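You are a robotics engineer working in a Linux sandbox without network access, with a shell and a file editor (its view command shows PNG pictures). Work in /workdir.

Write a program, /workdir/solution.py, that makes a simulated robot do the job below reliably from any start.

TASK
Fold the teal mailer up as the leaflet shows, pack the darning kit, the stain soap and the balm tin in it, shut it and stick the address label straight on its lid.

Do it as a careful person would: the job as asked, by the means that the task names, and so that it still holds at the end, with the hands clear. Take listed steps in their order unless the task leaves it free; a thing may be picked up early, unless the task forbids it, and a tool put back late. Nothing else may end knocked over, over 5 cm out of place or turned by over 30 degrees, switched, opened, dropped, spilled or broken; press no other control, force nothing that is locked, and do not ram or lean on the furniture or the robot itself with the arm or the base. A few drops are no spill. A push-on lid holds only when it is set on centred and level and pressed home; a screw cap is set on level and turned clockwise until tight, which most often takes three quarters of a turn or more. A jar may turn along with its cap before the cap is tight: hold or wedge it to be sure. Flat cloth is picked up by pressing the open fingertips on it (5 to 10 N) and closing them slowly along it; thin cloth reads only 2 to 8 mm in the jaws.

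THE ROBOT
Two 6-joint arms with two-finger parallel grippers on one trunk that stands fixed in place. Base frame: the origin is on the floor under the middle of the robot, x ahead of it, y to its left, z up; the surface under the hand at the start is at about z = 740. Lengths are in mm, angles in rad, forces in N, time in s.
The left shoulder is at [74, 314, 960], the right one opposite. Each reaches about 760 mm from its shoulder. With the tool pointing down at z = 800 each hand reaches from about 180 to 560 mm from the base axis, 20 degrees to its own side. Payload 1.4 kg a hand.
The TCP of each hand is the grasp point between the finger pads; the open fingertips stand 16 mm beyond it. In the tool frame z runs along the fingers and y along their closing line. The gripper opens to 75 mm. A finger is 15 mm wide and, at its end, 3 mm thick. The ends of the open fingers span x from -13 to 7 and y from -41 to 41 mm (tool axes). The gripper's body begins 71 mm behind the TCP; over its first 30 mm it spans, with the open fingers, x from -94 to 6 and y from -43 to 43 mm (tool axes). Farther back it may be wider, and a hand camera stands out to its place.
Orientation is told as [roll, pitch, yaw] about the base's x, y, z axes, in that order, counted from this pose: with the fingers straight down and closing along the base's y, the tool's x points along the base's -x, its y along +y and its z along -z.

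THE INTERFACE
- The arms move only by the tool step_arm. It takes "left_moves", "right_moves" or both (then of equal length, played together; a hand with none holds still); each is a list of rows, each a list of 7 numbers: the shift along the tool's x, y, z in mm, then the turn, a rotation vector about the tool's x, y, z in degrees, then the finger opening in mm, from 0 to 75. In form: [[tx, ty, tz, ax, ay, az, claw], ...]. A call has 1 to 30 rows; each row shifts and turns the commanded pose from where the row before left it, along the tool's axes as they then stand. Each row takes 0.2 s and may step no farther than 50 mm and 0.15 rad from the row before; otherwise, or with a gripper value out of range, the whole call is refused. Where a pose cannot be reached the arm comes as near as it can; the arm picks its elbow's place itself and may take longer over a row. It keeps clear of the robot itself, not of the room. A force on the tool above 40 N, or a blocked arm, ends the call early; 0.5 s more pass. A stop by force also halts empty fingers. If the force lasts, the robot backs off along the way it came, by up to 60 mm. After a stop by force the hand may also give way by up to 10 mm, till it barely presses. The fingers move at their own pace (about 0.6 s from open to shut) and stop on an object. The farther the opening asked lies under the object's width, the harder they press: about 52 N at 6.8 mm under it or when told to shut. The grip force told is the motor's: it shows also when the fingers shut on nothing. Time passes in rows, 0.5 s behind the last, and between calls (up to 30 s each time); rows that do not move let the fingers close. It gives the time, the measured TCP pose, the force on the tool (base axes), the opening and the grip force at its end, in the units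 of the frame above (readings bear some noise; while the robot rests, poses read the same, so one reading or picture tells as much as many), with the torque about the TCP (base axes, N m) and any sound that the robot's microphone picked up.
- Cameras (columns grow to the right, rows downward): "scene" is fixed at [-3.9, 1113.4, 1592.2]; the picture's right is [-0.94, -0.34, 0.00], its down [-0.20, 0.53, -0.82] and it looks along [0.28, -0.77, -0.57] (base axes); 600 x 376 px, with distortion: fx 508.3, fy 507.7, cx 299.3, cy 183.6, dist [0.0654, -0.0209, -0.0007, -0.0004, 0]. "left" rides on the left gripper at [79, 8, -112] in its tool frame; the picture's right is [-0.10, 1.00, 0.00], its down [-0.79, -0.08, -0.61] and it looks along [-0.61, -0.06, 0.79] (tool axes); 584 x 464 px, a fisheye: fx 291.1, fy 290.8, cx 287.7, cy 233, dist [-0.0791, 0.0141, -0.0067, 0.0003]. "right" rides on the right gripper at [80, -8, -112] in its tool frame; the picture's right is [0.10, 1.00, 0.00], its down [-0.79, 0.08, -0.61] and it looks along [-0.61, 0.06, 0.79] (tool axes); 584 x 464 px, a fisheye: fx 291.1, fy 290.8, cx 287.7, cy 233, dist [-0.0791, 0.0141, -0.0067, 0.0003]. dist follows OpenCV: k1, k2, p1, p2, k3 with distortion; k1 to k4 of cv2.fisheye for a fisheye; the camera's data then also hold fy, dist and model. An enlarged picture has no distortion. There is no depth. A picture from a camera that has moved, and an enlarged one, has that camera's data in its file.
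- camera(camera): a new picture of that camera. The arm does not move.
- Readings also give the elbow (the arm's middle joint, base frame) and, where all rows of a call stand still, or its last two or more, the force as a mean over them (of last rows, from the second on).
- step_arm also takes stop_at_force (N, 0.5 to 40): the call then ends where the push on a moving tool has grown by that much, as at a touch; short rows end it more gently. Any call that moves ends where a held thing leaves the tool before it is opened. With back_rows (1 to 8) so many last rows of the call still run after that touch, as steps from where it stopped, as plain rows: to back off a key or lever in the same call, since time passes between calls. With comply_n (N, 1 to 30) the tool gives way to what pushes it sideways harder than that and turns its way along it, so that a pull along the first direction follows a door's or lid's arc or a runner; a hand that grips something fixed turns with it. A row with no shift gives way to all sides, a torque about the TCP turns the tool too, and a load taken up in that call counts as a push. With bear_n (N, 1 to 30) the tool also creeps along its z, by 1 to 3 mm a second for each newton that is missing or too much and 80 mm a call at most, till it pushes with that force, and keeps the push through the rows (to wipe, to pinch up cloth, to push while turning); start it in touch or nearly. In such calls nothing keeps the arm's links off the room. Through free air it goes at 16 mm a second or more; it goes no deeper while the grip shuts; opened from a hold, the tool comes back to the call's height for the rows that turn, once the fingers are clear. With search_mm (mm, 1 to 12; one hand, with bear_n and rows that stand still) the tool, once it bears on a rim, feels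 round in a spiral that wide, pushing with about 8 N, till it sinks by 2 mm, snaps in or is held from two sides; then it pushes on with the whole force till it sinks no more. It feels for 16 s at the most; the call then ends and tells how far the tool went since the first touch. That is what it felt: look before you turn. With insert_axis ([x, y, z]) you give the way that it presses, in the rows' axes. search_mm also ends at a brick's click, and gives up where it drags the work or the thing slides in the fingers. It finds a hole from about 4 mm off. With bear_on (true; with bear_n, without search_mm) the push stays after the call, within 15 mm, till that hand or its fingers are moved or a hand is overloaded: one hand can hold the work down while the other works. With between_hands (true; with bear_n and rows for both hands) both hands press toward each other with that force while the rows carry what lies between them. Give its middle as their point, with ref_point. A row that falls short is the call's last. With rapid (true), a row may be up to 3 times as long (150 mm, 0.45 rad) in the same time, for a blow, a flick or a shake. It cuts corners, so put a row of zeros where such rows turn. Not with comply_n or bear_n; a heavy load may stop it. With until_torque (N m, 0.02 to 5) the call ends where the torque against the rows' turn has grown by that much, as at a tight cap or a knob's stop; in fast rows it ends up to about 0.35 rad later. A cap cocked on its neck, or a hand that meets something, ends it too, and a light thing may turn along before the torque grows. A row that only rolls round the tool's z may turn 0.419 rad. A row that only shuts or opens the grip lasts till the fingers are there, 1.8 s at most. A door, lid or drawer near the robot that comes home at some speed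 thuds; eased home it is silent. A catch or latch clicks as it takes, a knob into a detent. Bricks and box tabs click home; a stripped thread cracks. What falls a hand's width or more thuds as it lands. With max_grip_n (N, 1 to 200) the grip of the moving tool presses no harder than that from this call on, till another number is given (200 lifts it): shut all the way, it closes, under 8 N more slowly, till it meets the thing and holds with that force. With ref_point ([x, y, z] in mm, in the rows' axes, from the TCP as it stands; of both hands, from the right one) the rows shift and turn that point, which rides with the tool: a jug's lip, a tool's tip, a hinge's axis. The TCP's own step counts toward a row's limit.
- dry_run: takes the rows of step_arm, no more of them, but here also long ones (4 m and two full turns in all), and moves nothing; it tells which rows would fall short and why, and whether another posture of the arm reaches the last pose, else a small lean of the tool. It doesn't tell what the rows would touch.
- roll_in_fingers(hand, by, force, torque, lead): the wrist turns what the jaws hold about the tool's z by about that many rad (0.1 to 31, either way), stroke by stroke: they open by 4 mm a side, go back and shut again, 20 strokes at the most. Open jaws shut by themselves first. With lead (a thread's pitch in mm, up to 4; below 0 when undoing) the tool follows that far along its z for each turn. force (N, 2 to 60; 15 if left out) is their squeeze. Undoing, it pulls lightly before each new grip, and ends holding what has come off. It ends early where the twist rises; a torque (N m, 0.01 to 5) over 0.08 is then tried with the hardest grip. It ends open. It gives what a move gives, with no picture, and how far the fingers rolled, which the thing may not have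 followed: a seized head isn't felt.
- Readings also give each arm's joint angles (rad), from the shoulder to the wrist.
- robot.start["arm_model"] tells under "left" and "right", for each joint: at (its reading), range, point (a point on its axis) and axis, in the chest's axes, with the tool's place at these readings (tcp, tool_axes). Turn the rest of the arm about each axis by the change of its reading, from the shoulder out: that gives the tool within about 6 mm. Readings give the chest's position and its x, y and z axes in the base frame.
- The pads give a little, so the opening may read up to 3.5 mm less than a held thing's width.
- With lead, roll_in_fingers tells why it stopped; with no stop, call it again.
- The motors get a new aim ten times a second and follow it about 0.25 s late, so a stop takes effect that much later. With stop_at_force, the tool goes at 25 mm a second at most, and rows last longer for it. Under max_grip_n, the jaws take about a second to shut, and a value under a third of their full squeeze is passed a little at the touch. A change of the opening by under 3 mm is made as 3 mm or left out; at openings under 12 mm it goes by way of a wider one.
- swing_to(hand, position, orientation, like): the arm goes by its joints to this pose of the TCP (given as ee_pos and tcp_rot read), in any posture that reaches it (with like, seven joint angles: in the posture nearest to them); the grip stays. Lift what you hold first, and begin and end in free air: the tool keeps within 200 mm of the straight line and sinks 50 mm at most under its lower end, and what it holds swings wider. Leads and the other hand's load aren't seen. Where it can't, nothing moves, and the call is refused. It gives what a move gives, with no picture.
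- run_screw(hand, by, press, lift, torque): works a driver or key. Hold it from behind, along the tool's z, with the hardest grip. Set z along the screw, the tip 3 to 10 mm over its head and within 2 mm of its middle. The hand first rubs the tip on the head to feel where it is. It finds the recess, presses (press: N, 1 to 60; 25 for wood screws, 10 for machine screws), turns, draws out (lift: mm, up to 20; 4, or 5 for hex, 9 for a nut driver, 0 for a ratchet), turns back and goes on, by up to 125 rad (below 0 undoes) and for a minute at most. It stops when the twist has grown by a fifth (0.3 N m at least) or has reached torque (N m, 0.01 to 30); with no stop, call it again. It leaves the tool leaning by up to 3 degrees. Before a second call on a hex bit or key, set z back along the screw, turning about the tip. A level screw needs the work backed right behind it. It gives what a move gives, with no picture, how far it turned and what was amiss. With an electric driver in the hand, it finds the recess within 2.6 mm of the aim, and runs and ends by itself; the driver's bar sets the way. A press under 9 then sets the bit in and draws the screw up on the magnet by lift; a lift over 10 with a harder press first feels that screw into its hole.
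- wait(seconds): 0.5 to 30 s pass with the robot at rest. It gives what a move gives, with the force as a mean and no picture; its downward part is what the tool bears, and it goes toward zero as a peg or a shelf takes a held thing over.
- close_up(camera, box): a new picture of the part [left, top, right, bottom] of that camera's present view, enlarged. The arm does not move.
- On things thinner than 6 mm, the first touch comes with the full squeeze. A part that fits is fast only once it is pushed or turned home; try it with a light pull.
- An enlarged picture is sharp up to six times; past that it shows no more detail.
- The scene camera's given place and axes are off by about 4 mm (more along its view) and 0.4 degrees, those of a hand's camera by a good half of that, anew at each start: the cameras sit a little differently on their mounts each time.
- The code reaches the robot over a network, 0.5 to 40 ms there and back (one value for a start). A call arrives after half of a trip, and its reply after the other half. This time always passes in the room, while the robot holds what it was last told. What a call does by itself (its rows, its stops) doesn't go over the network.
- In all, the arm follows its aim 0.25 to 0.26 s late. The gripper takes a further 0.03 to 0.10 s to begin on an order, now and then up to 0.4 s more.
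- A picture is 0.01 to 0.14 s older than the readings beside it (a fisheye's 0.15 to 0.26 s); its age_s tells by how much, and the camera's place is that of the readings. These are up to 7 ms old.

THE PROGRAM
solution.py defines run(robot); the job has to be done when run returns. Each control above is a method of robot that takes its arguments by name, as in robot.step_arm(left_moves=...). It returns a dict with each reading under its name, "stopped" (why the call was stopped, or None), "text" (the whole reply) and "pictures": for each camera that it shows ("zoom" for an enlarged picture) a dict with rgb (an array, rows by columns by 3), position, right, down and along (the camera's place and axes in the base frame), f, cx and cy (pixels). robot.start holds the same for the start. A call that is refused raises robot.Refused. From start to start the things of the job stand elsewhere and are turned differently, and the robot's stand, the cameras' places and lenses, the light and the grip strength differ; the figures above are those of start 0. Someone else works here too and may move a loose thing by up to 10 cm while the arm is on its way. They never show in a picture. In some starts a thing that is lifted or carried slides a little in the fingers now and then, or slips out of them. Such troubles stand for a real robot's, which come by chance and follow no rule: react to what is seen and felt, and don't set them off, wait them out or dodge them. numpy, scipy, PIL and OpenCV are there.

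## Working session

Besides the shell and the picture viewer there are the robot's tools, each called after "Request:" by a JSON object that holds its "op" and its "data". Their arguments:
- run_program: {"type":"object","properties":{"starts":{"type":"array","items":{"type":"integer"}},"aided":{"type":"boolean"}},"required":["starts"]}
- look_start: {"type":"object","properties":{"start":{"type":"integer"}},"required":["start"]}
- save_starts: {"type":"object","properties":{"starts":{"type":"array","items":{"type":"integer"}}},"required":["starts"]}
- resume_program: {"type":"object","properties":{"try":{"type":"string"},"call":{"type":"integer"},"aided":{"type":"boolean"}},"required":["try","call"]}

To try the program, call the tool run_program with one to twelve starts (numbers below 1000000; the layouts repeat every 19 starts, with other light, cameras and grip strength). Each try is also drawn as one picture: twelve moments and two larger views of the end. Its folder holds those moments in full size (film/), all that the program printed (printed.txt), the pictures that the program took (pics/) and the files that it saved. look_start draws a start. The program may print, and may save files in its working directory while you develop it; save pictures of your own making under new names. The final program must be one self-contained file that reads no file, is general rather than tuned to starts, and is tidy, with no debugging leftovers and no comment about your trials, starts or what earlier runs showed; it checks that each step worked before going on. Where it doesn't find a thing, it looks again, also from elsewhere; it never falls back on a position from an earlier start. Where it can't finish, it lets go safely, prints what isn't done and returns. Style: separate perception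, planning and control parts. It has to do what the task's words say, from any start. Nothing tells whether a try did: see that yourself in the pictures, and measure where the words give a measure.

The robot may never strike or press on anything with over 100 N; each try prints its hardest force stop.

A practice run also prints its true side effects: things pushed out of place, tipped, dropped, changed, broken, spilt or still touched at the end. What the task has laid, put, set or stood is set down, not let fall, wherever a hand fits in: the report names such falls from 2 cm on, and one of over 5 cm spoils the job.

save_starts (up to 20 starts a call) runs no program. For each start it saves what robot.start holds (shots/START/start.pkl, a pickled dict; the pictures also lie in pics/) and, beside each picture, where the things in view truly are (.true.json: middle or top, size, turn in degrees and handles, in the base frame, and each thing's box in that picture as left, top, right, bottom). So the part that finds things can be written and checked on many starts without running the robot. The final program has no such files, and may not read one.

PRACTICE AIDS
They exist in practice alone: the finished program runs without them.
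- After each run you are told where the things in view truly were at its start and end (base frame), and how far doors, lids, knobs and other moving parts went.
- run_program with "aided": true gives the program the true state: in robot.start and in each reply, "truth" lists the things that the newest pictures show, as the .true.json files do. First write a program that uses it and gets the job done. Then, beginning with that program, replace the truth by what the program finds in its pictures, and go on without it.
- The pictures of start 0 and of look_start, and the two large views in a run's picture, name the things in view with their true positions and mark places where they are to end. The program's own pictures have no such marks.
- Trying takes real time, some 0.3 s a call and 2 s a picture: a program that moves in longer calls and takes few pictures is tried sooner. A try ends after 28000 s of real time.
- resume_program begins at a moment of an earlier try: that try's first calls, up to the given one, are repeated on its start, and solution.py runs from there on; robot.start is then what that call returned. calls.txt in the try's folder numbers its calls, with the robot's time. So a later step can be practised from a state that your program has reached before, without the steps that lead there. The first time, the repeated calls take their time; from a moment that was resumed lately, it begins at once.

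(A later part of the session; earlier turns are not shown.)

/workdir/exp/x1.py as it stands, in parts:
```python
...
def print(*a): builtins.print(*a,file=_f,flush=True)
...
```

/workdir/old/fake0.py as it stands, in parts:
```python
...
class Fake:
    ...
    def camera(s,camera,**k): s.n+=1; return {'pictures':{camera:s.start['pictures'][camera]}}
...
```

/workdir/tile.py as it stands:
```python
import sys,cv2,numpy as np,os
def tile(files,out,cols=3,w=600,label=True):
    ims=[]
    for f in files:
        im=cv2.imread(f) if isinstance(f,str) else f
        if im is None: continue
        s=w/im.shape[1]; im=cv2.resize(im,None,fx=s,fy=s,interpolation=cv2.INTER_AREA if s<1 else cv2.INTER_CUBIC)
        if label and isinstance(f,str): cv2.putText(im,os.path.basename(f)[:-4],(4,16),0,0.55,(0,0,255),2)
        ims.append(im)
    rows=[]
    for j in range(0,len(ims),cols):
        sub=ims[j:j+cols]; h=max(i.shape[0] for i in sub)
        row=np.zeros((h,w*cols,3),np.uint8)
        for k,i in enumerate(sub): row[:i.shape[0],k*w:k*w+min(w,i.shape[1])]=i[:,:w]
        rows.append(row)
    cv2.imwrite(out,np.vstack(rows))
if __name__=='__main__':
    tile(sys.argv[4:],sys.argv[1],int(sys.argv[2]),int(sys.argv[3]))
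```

View /workdir/runs/153_start141/film.png

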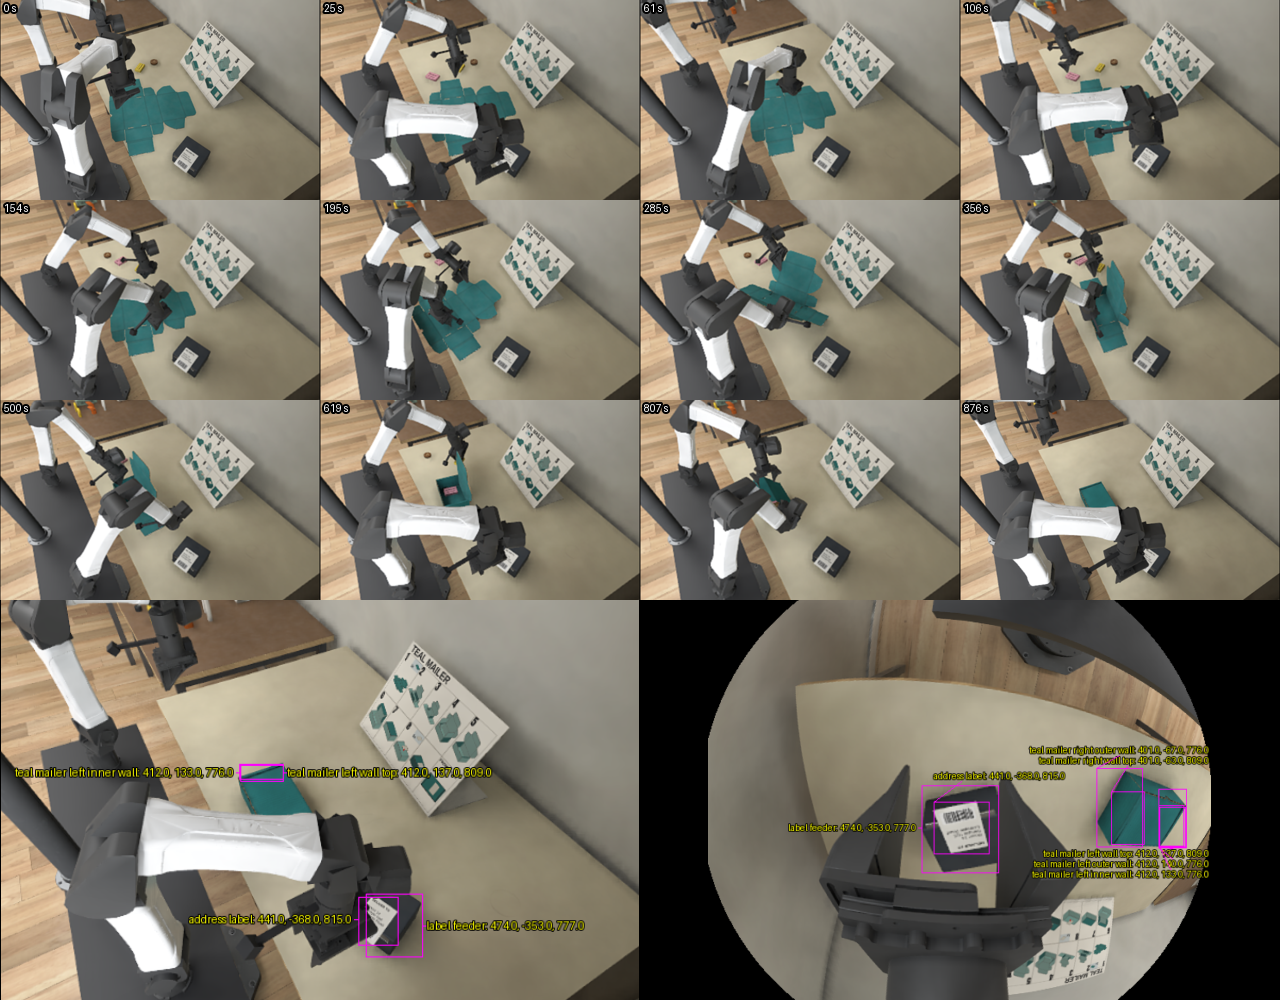

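```bash
cd /workdir && cat hooks.py; grep -n "def pick_label_ways" -B3 -A32 src/plans.py; grep -n "def best_label_grip" -A30 src/*.py
```

```text
LAST = 20
LET_GO = True
_cal = Eyes.calibrate
def _calibrate(s, sightings, blank):
    T, size = _cal(s, sightings, blank); U = SPY.thing('teal mailer')
    say('calib', len(sightings), 'worst', np.sort(size)[-3:], 'gauge', _err(T, U))
    if U is not None: SPY.G = T @ inv(U)
    return T, size
Eyes.calibrate = _calibrate
def _dump(v): return dict(name=v.name, rgb=v.rgb, pose=v.pose, clear=v.clear > .5, f=v.f, centre=v.centre, dist=v.dist, fisheye=v.fisheye)
_acc = Worker.accept; NFIT = [0]
def _accept(s, fit, spread):
    U = SPY.thing('teal mailer'); f = SPY.folds(); NFIT[0] += 1
    say('  fit%d c%d v%d sup %.2f n%d' % (NFIT[0], SPY.calls, len(fit.views), fit.support, fit.hits.sum()), 'err', _err(fit.mailer.T, U),
        ' '.join('%s%.0f~%.0f/%s' % (_abbr(k), fit.mailer.folds[k], d, '%.0f' % f[k] if k in f else '?') for k, d in zip(fit.loose, fit.doubt[6:])), _where()[8:44])
    return _acc(s, fit, spread)
Worker.accept = _accept
_fm = fit_mailer; NFM = [0]
def fit_mailer(views, guess, spread, loose):
    fit = _fm(views, guess, spread, loose)
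    if SPY.job.room.feeder is not None:
        NFM[0] += 1; pickle.dump(dict(views=[_dump(v) for v in views], guess=(guess.T, guess.folds), spread=spread, loose=loose, fit=(fit.mailer.T, fit.mailer.folds), truth=(SPY.thing('teal mailer'), SPY.folds())), open('look%03d.pkl' % SPY.calls, 'wb'))
        if fit.support < .8 or fit.doubt[[0, 1, 5]].max() > 1: say('   weak c%d v%d sup %.2f' % (SPY.calls, len(views), fit.support), fit.doubt[[0, 1, 5]])
    return fit
_li = Packer.look_at_item
def _look_at_item(s, name, view=None):
    d = _li(s, name, view); say('  item', name, 'moved %.0f' % d, 'err', _err(s.room.items[name], SPY.thing(name), 180)); return d
Packer.look_at_item = _look_at_item
_pi = Worker.pinch
def _pinch(s, hand, a, b):
    r = _pi(s, hand, a, b); say('  pinch', hand, s.mover[hand].width, r); return r
Worker.pinch = _pinch
def after(job, spy, i):
    r = job.room
    if i == 0: say('far %.0f' % (r.far - apply(r.mailer.T, (316, 0, 0))[0]), 'label', _err(r.label, spy.thing('address label')), *['| ' + _err(T, spy.thing(n), 180) for n, T in r.items.items()])
    if i == 1: say('  places', *['%s %.0f,%.0f,%.0f' % (k, *T[:2, 3], heading(T)) for k, T in job.places.items()])
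def failed(job, spy):
    job.eyes.close_up(apply(job.room.mailer.T, (0, 0, 60)), 260)
    for h in SIDE: job.eyes.take(h)
VERBOSE = open('/workdir/verbose.txt').read().split() if os.path.exists('/workdir/verbose.txt') else []
_mv = Mover.move
def _move(s, paths, *a, **k):
    try: _mv(s, paths, *a, **k)
    finally:
        names = [f.name for f in traceback.extract_stack()]
        if any(v in names for v in VERBOSE):
            U = SPY.thing('teal mailer'); U = inv(SPY.job.room.mailer.T if U is None else U); line = [f.lineno for f in traceback.extract_stack() if f.name in VERBOSE][-1]
            say('    @%d c%d' % (line, SPY.calls), *['%s tip%s lag%s a%.0f w%.1f' % (h[0], np.round(apply(U @ s[h].pose, (0, 0, 16))), np.round(apply(U @ s[h].pose, (0, 0, 16)) - apply(U @ s[h].aim, (0, 0, 16))), gap(s[h].pose, s[h].aim)[1], s[h].width) for h in paths], SPY.brief()[5:])
Mover.move = _move
if os.path.exists('/tmp/x.py'): exec(open('/tmp/x.py').read())
if SPY.job.places:
    for _k, _s in STAGES.items(): SPY.job.places.setdefault(_k, lying(*_s.nominal))
_fsol = fit_solid
def fit_solid(views, name, T, *a, **k):
    R, m = _fsol(views, name, T, *a, **k)
    pickle.dump(dict(views=[dict(_dump(v), table=v.table) for v in views], name=name, T=T, a=a, k=k, fit=(R, m), truth=SPY.all.get('address label' if name == 'label' else name), G=SPY.G), open('solid%03d.pkl' % SPY.calls, 'wb'))
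    if name == 'label' and SPY.job.places and m > 2: say('  label c%d misfit %.1f' % (SPY.calls, m), None if R is None else (np.round((inv(T) @ R)[:3, 3], 1), np.degrees(rotvec((inv(T) @ R)[:3, :3])), np.round(R[:3, 3]), round(heading(R), 1)), 'true', [(apply(SPY.G, t['centre']).round(), t['yaw'] + 90 + round(heading(SPY.G), 1), t['tilt']) for t in [SPY.all.get('address label')] if t], _where()[:40])
    return R, m

_fol = fit_on_lid
def fit_on_lid(view, lid, corners, T, spread):
    R, m = _fol(view, lid, corners, T, spread); t = SPY.all.get('address label')
    pickle.dump(dict(view=_dump(view), lid=lid, corners=corners, T=T, spread=spread, truth=t, G=SPY.G, box=SPY.thing('teal mailer')), open('lid%03d.pkl' % SPY.calls, 'wb'))
    say('  label c%d onlid misfit %.1f' % (SPY.calls, m), None if R is None else (np.round((inv(T) @ R)[:3, 3], 1), np.degrees(rotvec((inv(T) @ R)[:3, :3]))), 'eye', apply(inv(lid), view.pose[:3, 3]).round(),
        'true in box', apply(inv(SPY.thing('teal mailer')) @ SPY.G, t['centre']).round(), t['yaw'] - SPY.all['teal mailer']['yaw'], t['tilt'])
    return R, m
_fbe = fold_by_edge
def fold_by_edge(view, mailer, name, *a, **k):
    r = _fbe(view, mailer, name, *a, **k); say('  edge', name, r, SPY.folds().get(name)); return r
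337-    return Way(tip_at((inside - LABEL[0] / 2, 0, z), R), opening)
338-
339-
340:def pick_label_ways(grip):
341-    """The ways to the label, those on which the shutting jaws bend its end up, and those that peel it off."""
342-    bent = 30 - LABEL_BITE
343-    return ([label_way(grip, -30, 45, 30), label_way(grip, -15, 0, 30), label_way(grip, 15, 0, 30)],
344-            [label_way(grip, 30 - bent * cosd(grip[0]), bent * sind(grip[0]) - 2, 6), Way(opening=0)],
345-            [label_way(grip, inside, z) for inside, z in ((24, 25), (32, 48), (25, 90))])
346-
347-
348-def lay_label_ways(grip):
349-    """The label's far end meets the lid first; the held end then comes down in an arc about it."""
350-    grip, free = (LAY_PITCH, *grip[1:]), LABEL[0] - LABEL_BITE
351-    arc = [label_way(grip, LABEL[0] - np.sqrt(free ** 2 - min(z, 53) ** 2) + 2, z) for z in (90, 60, 48, 36, 22, 9)]
352-    return arc, [label_way(grip, LABEL_BITE, 9, 10), label_way(grip, -12, 8), label_way(grip, -14, 45)]
353-
354-
355-def show_label_way(grip, turn):
356-    """The label hangs over the middle of the lid, the wrist turned out of the other hand's sight."""
357-    return Way(pose(R=rot(EZ, turn)) @ label_way((LAY_PITCH, *grip[1:]), 22, 88).T)
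358-
359-
360-def held_label(grip):
361-    """A well held label's axes at the fingertips, in the tool's frame."""
362-    return inv(label_way((0, *grip[1:]), LABEL[0] / 2, 0).T)
363-
364-
365-def hold_label_way(z, force=0.0):
366-    """A fingertip on the label's far end, clear of the hand that lays it."""
367-    return Way(tip_at((30, 8, z), rot(EX, -35) @ slanted(-10, 0, -90)), 0, (0, 0, -force))
368-
369-
370-def smooth_label_way(x, y, z):
371-    return Way(tip_at((x, y, z), slanted(12, 12)), 0)
src/stages.py:214:def best_label_grip(arms, room):
src/stages.py-215-    """The right hand's grip on the label that leaves most room, both at the feeder and over the lid."""
src/stages.py-216-    lid = room.mailer.T @ LABEL_ON_LID
src/stages.py-217-
src/stages.py-218-    def merit(grip):
src/stages.py-219-        pick = room_for(arms, 'right', placed(room.label, 'left', flat(*pick_label_ways(grip))), [TABLE_TOP])
src/stages.py-220-        lay = room_for(arms, 'right', placed(lid, 'left', flat(*lay_label_ways(grip))), room.fixed())
src/stages.py-221-        return min(pick, lay, 20) - abs(grip[0] - 47) / 10 - abs(grip[1] + 10) / 10
src/stages.py-222-
src/stages.py-223-    grip = max(product((47, 55, 62), range(-30, 60, 10), (-1, 1)), key=merit)
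src/stages.py-224-    if merit(grip) < -12:
src/stages.py-225-        raise Trouble('the label is out of reach')
src/stages.py-226-    return grip
src/stages.py-227-
src/stages.py-228-
src/stages.py-229-def place_for_scoop(arms, blocks, start):
src/stages.py-230-    def allowed(goal):
src/stages.py-231-        return np.allclose(start, goal, atol=0.01) or best_drag(arms, start, goal, blocks)[0] > 6
src/stages.py-232-    stage = STAGES['scoop']
src/stages.py-233-    goal = stage.place(arms, blocks, start, allowed)
src/stages.py-234-    return goal if stage.room(arms, goal, blocks) > min(stage.room(arms, start, blocks) + 8, 10) else start
src/stages.py-235-
src/stages.py-236-
src/stages.py-237-def plan_places(arms, room):
src/stages.py-238-    """The mailer's pose for each stage, and balls round all that the work takes up."""
src/stages.py-239-    T, places = room.mailer.T, {}
src/stages.py-240-    busy = [STAGES['drag'].balls(arms, T)]
src/stages.py-241-    for name, stage in STAGES.items():
src/stages.py-242-        if name != 'drag':
src/stages.py-243-            goal = place_for_scoop(arms, room.fixed(), T) if name == 'scoop' else stage.place(arms, room.fixed(), T)
src/stages.py-244-            busy += [stage.balls(arms, goal)] + [stage.outline(blend(T, goal, s))[0] for s in (0, 0.25, 0.5, 0.75)]
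```

```bash
cd /workdir && cat src/arms.py
```

```text
import re
import numpy as np
from geom import *
from plans import *

SHORTFALL = re.compile(r'(left|right) hand out of reach.*?row (\d+).*?short by ([\d.]+) mm and ([\d.]+) rad')


class Stopped(Trouble):
    """The robot has ended a move early."""


class Arm:
    """One arm: its readings, its commanded pose, and the calibration between read and true poses.

    The calibration holds six joint offsets (degrees), the shift and turn of the arm's foot and
    the shift and turn of the camera on its mount (mm, degrees).
    """
    SAG = np.radians([0, 0.08, 0.12, 0.3, 0, 0])
    STIFFNESS = vec(80, 80, 80, 10, 10, 10)
    STRETCHED = 0.45

    def __init__(self, name, start):
        self.name = name
        self.chain = Chain(start['arm_model'][name], np.array(start['chest position']))
        self.limits = self.chain.range + (0.04, -0.04)
        self.limits[2, 0] = self.STRETCHED
        self.calibration = np.zeros(18)
        self.update(start)
        self.set_command(self.read)
        self.opening, self.in_doubt = self.width, False

    def update(self, reply):
        n = self.name
        self.read = pose(reply[n + '_ee_pos'], from_rpy(reply[n + '_tcp_rot']))
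        self.q = self.chain.ik(self.read, np.array(reply[n + '_joint angles'])[Chain.USED], 4)[0]
        self.joints, self.width = reply[n + '_joint angles'], reply[n + '_gripper_width']
        self.grip = reply[n + '_grasp_force']

    def sag(self, q):
        """How far the joints give beyond their readings under the arm's own weight."""
        T, P, A = self.chain.frames(q)
        weights = [(12, (P[1] + P[2]) / 2), (10, (P[2] + P[3]) / 2), (4.5, (P[3] + P[4]) / 2),
                   (4, P[5]), (7, apply(T, (-40, 0, -100)))]
        torque = np.zeros(6)
        for j in (1, 2, 3):
            for w, c in weights[j - 1:]:
                torque[j] += w * (A[j][1] * (c - P[j])[0] - A[j][0] * (c - P[j])[1]) / 1000
        return self.SAG * torque

    def foot(self, c):
        p = self.chain.point[0]
        R = exp_rot(np.radians(c[9:12]))
        return pose(p - R @ p + c[6:9], R)

    def true_at(self, q, calibration=None, sag=None):
        c = self.calibration if calibration is None else calibration
        return self.foot(c) @ self.chain.fk(q + np.radians(c[:6]) + (self.sag(q) if sag is None else sag))

    def joints_for(self, T, seed):
        """Motor angles near the seed that put the tool truly at T, or as near as the limits allow, and the error."""
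        c = self.calibration
        offset, T = np.radians(c[:6]), inv(self.foot(c)) @ T
        limits = self.limits + offset[:, None]
        q, error = self.chain.ik(T, seed + offset)
        if error > 1 or (q < limits[:, 0]).any() or (q > limits[:, 1]).any():
            q, error = self.chain.ik(T, seed + offset, limits=limits)
        return q - offset - self.sag(q), error

    def posture(self, T):
        """Motor angles for T, without the sag or the limits; None where it is too far."""
        q = self.chain.solve(inv(self.foot(self.calibration)) @ T)
        return None if q is None else q - np.radians(self.calibration[:6])

    @property
    def pose(self):
        return self.true_at(self.q)

    def lead(self, q, push):
        """How far the motors' aim has to lead for the fingertips to exert a force."""
        T, J = self.chain.jacobian(q)
        return J.T @ np.r_[push, np.cross(TIP * T[:3, 2], push)] / 1000 / self.STIFFNESS

    def set_command(self, T):
        self.command, self.command_q = T, self.chain.ik(T, self.q)[0]
        self.push, self.aim = np.zeros(3), self.true_at(self.command_q)

    def settle(self, command, q, way):
        self.command, self.command_q = command, q
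        self.aim, self.opening, self.push = way.T, way.opening, way.push

    def calibrate(self, calibration):
        self.calibration = calibration
        self.set_command(self.command)


def nearest_on_path(poses, T):
    between = [blend(A, B, s) for A, B in zip(poses, poses[1:]) for s in np.linspace(0, 1, 9)]
    return min(between, key=lambda P: np.hypot(*gap(P, T)))


class Mover:
    """Moves the hands along true poses in the base frame."""

    def __init__(self, robot):
        self.robot = robot
        self.arms = {h: Arm(h, robot.start) for h in SIDE}
        self.time = robot.start['time_s']
        self.clicks = 0

    def __getitem__(self, hand):
        return self.arms[hand]

    def take(self, reply):
        self.time = reply['time_s']
        self.clicks += sum(line.count('click') for line in reply['text'].split('\n') if line.startswith('heard'))
        for arm in self.arms.values():
            arm.update(reply)
        return reply

    def wait(self, seconds):
        self.take(self.robot.wait(seconds=float(np.clip(seconds, 0.5, 30))))

    def state(self, hand):
        arm = self[hand]
        return Way(arm.aim, arm.opening, arm.push)

    def rows_through(self, paths, speed, turn):
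        """Rows of (motor angles, waypoint) through the waypoints, of which each hand has equally many."""
        rows = {h: [] for h in paths}
        at = {h: self.state(h) for h in paths}
        q = {h: self[h].command_q for h in paths}
        for ways in zip(*paths.values()):
            to = {h: (way if isinstance(way, Way) else Way(way)).after(at[h]) for h, way in zip(paths, ways)}
            seconds = max(max(*(gap(at[h].T, to[h].T) / vec(speed, turn)), abs(to[h].opening - at[h].opening) / 70,
                              np.linalg.norm(to[h].push - at[h].push) / 20) for h in paths)
            n = max(1, int(np.ceil(seconds * 5 - 0.01)))
            for h in paths:
                a, b, arm = at[h], to[h], self[h]
                for s in np.arange(1, n + 1) / n:
                    way = a.toward(b, s)
                    q[h], error = arm.joints_for(way.T, q[h])
                    if error > 16:
                        raise Trouble(f'the {h} hand cannot reach {np.round(way.T[:3, 3])}')
                    led = q[h] + arm.lead(q[h], way.push)
                    rows[h].append((np.clip(led, *(arm.chain.range + (0.03, -0.03)).T), way))
            at = to
        return rows

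    def refined(self, rows):
        """The rows, with those split that step farther than the robot allows."""
        out = {h: [] for h in rows}
        last = {h: self[h].command_q for h in rows}
        for row in zip(*rows.values()):
            row = dict(zip(rows, row))
            n = 1 + int(max(max(gap(self[h].chain.fk(last[h]), self[h].chain.fk(q)) / vec(46, 8.2))
                            for h, (q, _) in row.items()))
            for h, (q, way) in row.items():
                out[h] += [(last[h] + (q - last[h]) * (i + 1) / n, way) for i in range(n)]
                last[h] = q
        return out

    def send(self, rows, options):
        """One call of up to 30 rows; gives the reply and the poses that were asked for."""
        poses = {h: [self[h].command] + [self[h].chain.fk(q) for q, _ in r] for h, r in rows.items()}
        moves = {}
        for h, P in poses.items():
            steps = [inv(A) @ B for A, B in zip(P, P[1:])]
            moves[h + '_moves'] = [[*np.round(np.r_[D[:3, 3], np.degrees(rotvec(D[:3, :3]))], 4).tolist(),
                                    round(float(np.clip(way.opening, 0, 75)), 1)]
                                   for D, (_, way) in zip(steps, rows[h])]
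        return self.take(self.robot.step_arm(**moves, **options)), poses

    def fall_short(self, rows, poses, shortfalls):
        """Notes where the robot has left the aims, when it has cut a row short and dropped the rest; gives that row."""
        row = min(int(row) for _, row, _, _ in shortfalls)
        missing = {hand: vec(float(mm), np.degrees(float(rad))) for hand, _, mm, rad in shortfalls}
        for h, P in poses.items():
            arm, step = self[h], np.array(gap(P[row - 1], P[row]))
            share = 1 - np.clip(missing.get(h, np.zeros(2)) @ step / (step @ step + 1e-9), 0, 1)
            (q, before), (_, after) = ([(arm.command_q, self.state(h))] + rows[h])[row - 1:row + 1]
            command = blend(P[row - 1], P[row], share)
            arm.settle(command, arm.chain.ik(command, q)[0], before.toward(after, share))
            arm.in_doubt |= h in missing
        return row

    def play(self, rows, rest=0, slack=6.0, **options):
        """Sends the rows and tells whether all ran; goes on where a held thing left or a row fell short by slack."""
        rows = {h: r + r[-1:] * rest for h, r in rows.items()}
        resumed = 0
        while len(next(iter(rows.values()))):
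            rows = self.refined(rows)
            reply, poses = self.send({h: r[:30] for h, r in rows.items()}, options)
            stopped, shortfalls = reply['stopped'] or '', SHORTFALL.findall(reply['text'])
            idle = {h: (self[h].command_q, self.state(h)) for h in SIDE if h not in rows}
            if 'now the measured' in stopped:
                for arm in self.arms.values():
                    arm.set_command(arm.read)
                if 'left the tool' not in stopped or resumed > 3:
                    if idle:
                        self.play({h: [row] for h, row in idle.items()})
                    return False
                done = int(re.search(r'row (\d+)', stopped).group(1))
                rows.update({h: [row] * len(next(iter(rows.values()))) for h, row in idle.items()})
            elif shortfalls:
                done = self.fall_short(rows, poses, shortfalls)
                if resumed > 15 or any(max(float(mm), 90 * float(rad)) > slack for _, _, mm, rad in shortfalls):
                    return False
                if done >= len(next(iter(rows.values()))) - rest:
                    rows = {h: [(self[h].command_q, r[-1][1])] * max(rest, 1) for h, r in rows.items()}
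                    done = 0
            elif stopped or 'out of reach' in reply['text']:
                for h, P in poses.items():
                    self[h].set_command(nearest_on_path(P, self[h].read))
                    self[h].in_doubt = True
                return False
            else:
                for h, r in rows.items():
                    self[h].settle(poses[h][-1], *r[:30][-1])
                rows = {h: r[30:] for h, r in rows.items()}
                continue
            resumed += 1
            rows = {h: r[min(done, len(r) - 1):] for h, r in rows.items()}
        return True

    def move(self, paths, speed=150, turn=36, rest=0, **options):
        """Straight lines through each hand's waypoints, at speed (mm/s) and turn (degrees/s) at the most."""
        paths = {h: p if isinstance(p, list) else [p] for h, p in paths.items()}
        if not self.play(self.rows_through(paths, speed, turn), rest, 35, **options):
            raise Stopped(f'the {" and ".join(paths)} hand was stopped on its way')

    def go(self, hand, path, **options):
        self.move({hand: path}, **options)

    def press(self, hand, force, rest=2):
        """Bears down with that force, or with as much of it as the robot allows."""
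        self.play(self.rows_through({hand: [Way(push=(0, 0, -force))]}, 60, 20), rest)

    def swing(self, hand, postures, opening=None, rest=0):
        """Goes by the joints through the postures."""
        arm, rows = self[hand], []
        opening = arm.opening if opening is None else opening
        for a, b in zip([arm.command_q] + postures, postures):
            P = arm.chain.fk(np.linspace(a, b, 11))
            n = 1 + int((np.array([gap(A, B) for A, B in zip(P, P[1:])]) * 10 / (40, 7.8)).max())
            rows += [(q, Way(arm.true_at(q), opening, np.zeros(3))) for q in np.linspace(a, b, n + 1)[1:]]
        if not self.play({hand: rows}, rest):
            raise Stopped(f'the {hand} arm was stopped on its way')
        if arm.in_doubt:
            self.confirm_aim(arm)

    def confirm_aim(self, arm):
        """Tells the robot an arm's aim outright, since rows only add to an aim that it may have changed."""
        try:
            self.take(self.robot.swing_to(hand=arm.name, position=arm.command[:3, 3].tolist(), like=list(arm.joints),
                                          orientation=[float(a) for a in to_rpy(arm.command[:3, :3])]))
            arm.in_doubt = False
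        except self.robot.Refused:
            pass
```

```bash
cd /workdir && python3 tile.py /tmp/t.png 2 584 runs/153_start141/pics/437_right.png runs/153_start141/pics/439_right.png
```

```text
(no output)
```

View /tmp/t.png

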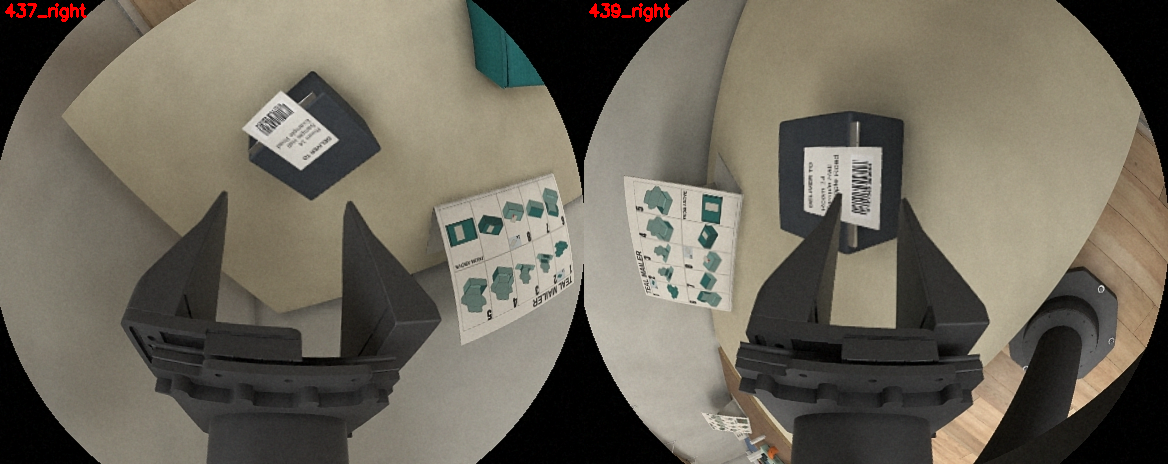

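```bash
cd /workdir && cat > solution.py <<'E'
def run(robot):
    print(robot.start['text'][:1500])
    for c in ('right', 'scene'):
        robot.camera(camera=c)
E
sed -n 322,347p src/plans.py; grep -n "LABEL\b.*=\|FEEDER.*=\|LABEL_BITE =" src/*.py | head; grep -n "def place_label" -A14 src/room.py
```

```text
def rake_ways(size, lean):
    """The parted fingertips go down behind an item and draw it nearer; x runs away from the arm."""
    points = (size + 22, 60), (size + 22, 6), (size - 95, 6), (size - 75, 50)
    return [Way(tip_at((x, 0, z), slanted(lean)), 26) for x, z in points]


LABEL_BITE = 14.0
LAY_PITCH = 40.0
LABEL_ON_LID = pose((2, 0, LID_TOP - 1))


def label_way(grip, inside, z, opening=None):
    """The fingertips so far inside the label's near end, in the label's frame; grip is (pitch, turn, camera's side)."""
    pitch, turn, side = grip
    R = rot(EY, pitch) @ rot(EZ, turn) @ tool_axes(EX, side * EY)
    return Way(tip_at((inside - LABEL[0] / 2, 0, z), R), opening)


def pick_label_ways(grip):
    """The ways to the label, those on which the shutting jaws bend its end up, and those that peel it off."""
    bent = 30 - LABEL_BITE
    return ([label_way(grip, -30, 45, 30), label_way(grip, -15, 0, 30), label_way(grip, 15, 0, 30)],
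            [label_way(grip, 30 - bent * cosd(grip[0]), bent * sind(grip[0]) - 2, 6), Way(opening=0)],
            [label_way(grip, inside, z) for inside, z in ((24, 25), (32, 48), (25, 90))])


src/plans.py:328:LABEL_BITE = 14.0
src/things.py:10:LABEL = (90, 60, 0)
src/things.py:11:FEEDER = (118, 120, 75)
src/things.py:12:FEEDER_BEHIND_LABEL = 38.0
20:    def place_label(self, T):
21-        self.label, self.feeder = T, T @ pose((FEEDER_BEHIND_LABEL, 0, -FEEDER[2]))
22-
23-    def fixed(self):
24-        """Blocks round what must not be touched. Until the feeder is found, it may be anywhere."""
25-        leaflet = [(pose((self.far, 0, TABLE), rot(EY, 30)) @ pose((100, 0, 130)), vec(100, 900, 170))]
26-        if self.feeder is None:
27-            return leaflet + [(lying(500, 0, 0, 50), vec(500, 900, 50))]
28-        return leaflet + [(self.feeder @ pose((0, 0, FEEDER[2] / 2)), np.array(FEEDER) / 2 + 1)] + (
29-            [] if self.label is None else [(self.label, np.array(LABEL) / 2 + 1)])
30-
31-    def loose(self, but=None):
32-        return [item_block(name, T) for name, T in self.items.items() if name != but]
33-
34-    def distance(self, name, balls):
```

Request:
{"op": "resume_program", "data": {"try": "153_start141", "call": 391, "aided": true}}

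```text
start 141: the program ran to its end; ended at 867 s after 2 calls; force stops 1, the hardest at 41 N; side effects: cp label is still touched; picture: runs/154_start141/film.png
truly, at the start (base frame, mm): teal mailer middle [375.0, 11.0, 741.0], turned -107.0 degrees; darning kit middle [364.0, 318.0, 748.0], turned -55.0 degrees; teal mailer inside top [379.0, 10.0, 743.0], turned -107.0 degrees; stain soap middle [547.0, 312.0, 748.0], turned -142.0 degrees; balm tin middle [652.0, 316.0, 748.0], turned 17.0 degrees; address label middle [439.0, -367.0, 815.0], turned -68.0 degrees; teal mailer left front ear middle [320.0, 162.0, 741.0], turned to -0.0 degrees (shut 90.0, open 0.0); teal mailer left wall top middle [426.0, 178.0, 741.0], turned to 0.0 degrees (shut 90.0, open 0.0); teal mailer left inner wall middle [437.0, 213.0, 741.0], turned to 0.0 degrees (shut 90.0, open 0.0); teal mailer left outer wall middle [415.0, 142.0, 741.0], turned to 0.0 degrees (shut 90.0, open 0.0); teal mailer right front ear middle [245.0, -84.0, 741.0], turned to -0.0 degrees (shut 90.0, open 0.0); teal mailer right outer wall middle [334.0, -121.0, 741.0], turned to 0.0 degrees (shut 90.0, open 0.0); teal mailer right wall top middle [324.0, -157.0, 741.0], turned to 0.0 degrees (shut 90.0, open 0.0); teal mailer front wall middle [281.0, 39.0, 741.0], turned to 0.0 degrees (shut 90.0, open 0.0); teal mailer right inner wall middle [313.0, -192.0, 741.0], turned to 0.0 degrees (shut 90.0, open 0.0); teal mailer left back ear middle [505.0, 105.0, 741.0], turned to 0.0 degrees (shut 90.0, open 0.0)
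truly, at the end (base frame, mm): teal mailer middle [406.0, 37.0, 741.0], turned -93.0 degrees; darning kit middle [406.0, 85.0, 751.0], turned -5.0 degrees; teal mailer inside top [410.0, 37.0, 743.0], turned -93.0 degrees; stain soap middle [400.0, -12.0, 751.0], turned 179.0 degrees; balm tin middle [408.0, 34.0, 751.0], turned -61.0 degrees; address label middle [445.0, -366.0, 826.0], turned -68.0 degrees; label feeder middle [474.0, -353.0, 777.0], turned -68.0 degrees; teal mailer right wall top middle [401.0, -63.0, 809.0], turned to 93.2 degrees (shut 90.0, open 0.0); teal mailer right outer wall middle [401.0, -67.0, 776.0], turned to 89.6 degrees (shut 90.0, open 0.0); teal mailer right back ear middle [436.0, -65.0, 774.0], turned to 89.6 degrees (shut 90.0, open 0.0); teal mailer right inner wall middle [401.0, -60.0, 776.0], turned to 86.2 degrees (shut 90.0, open 0.0); teal mailer right front ear middle [366.0, -61.0, 775.0], turned to 89.6 degrees (shut 90.0, open 0.0); teal mailer right lid wing middle [402.0, -49.0, 782.0], turned to 103.1 degrees (shut 90.0, open 0.0); teal mailer left wall top middle [412.0, 137.0, 809.0], turned to 92.2 degrees (shut 90.0, open 0.0); teal mailer left front ear middle [376.0, 139.0, 775.0], turned to 89.6 degrees (shut 90.0, open 0.0); teal mailer left outer wall middle [412.0, 140.0, 776.0], turned to 89.6 degrees (shut 90.0, open 0.0)
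truly, parts that move: teal mailer left front ear turns from 90 (shut) to 0 (open) degrees: -0 at the start, -0 to 158.2 on the way, 89.6 at the end; teal mailer left wall top turns from 90 (shut) to 0 (open) degrees: 0 at the start, 0 to 98.1 on the way, 92.2 at the end; teal mailer left inner wall turns from 90 (shut) to 0 (open) degrees: 0 at the start, 0 to 109.3 on the way, 87.2 at the end; teal mailer left outer wall turns from 90 (shut) to 0 (open) degrees: 0 at the start, -0.2 to 90.4 on the way, 89.6 at the end; teal mailer right front ear turns from 90 (shut) to 0 (open) degrees: -0 at the start, -0 to 152.5 on the way, 89.6 at the end; teal mailer right outer wall turns from 90 (shut) to 0 (open) degrees: 0 at the start, -0.8 to 90.4 on the way, 89.6 at the end; teal mailer right wall top turns from 90 (shut) to 0 (open) degrees: 0 at the start, 0 to 98.1 on the way, 93.2 at the end; teal mailer front wall turns from 90 (shut) to 0 (open) degrees: 0 at the start, 0 to 89.5 on the way, 89.4 at the end
time_s: 867.1
left_ee_pos: [271.1, 396.0, 970.3]
left_tcp_rot: [-0.018, 0.108, -0.004]
left_wrist_force: [0.9, -0.1, 0.8]
left_moment: [0.01, 0.0, 0.01]
left_gripper_width: 0.0
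left_grasp_force: 41.7
left_joint angles: [-0.347, 0.099, 0.0, 1.784, 1.367, 1.592, -0.349]
left_elbow: [104.0, 315.9, 1223.2]
right_ee_pos: [401.7, -372.3, 851.6]
right_tcp_rot: [-0.831, 0.296, 1.756]
right_wrist_force: [-3.6, 1.0, 4.0]
right_moment: [-0.03, 0.03, 0.11]
right_gripper_width: 0.3
right_grasp_force: 25.4
right_joint angles: [-0.103, 0.098, 0.0, 2.85, -0.675, 1.552, -1.979]
right_elbow: [105.0, -304.9, 1223.0]
right joints allow a turn about the tool's z of: [4.189, 0.0]
chest position: [-0.1, 0.2, 960.2]
chest axes: [[1.0, 0.0, 0.0001], [0.0, 1.0, -0.0001], [-0.0001, 0.0001, 1.0]]
stops so far: 1, the hardest at 41 N
stopped in row 5 (right hand): the force on the tool passed its limit at 41 N (the readings are from after the stop); the commanded pose is now the measured one
```

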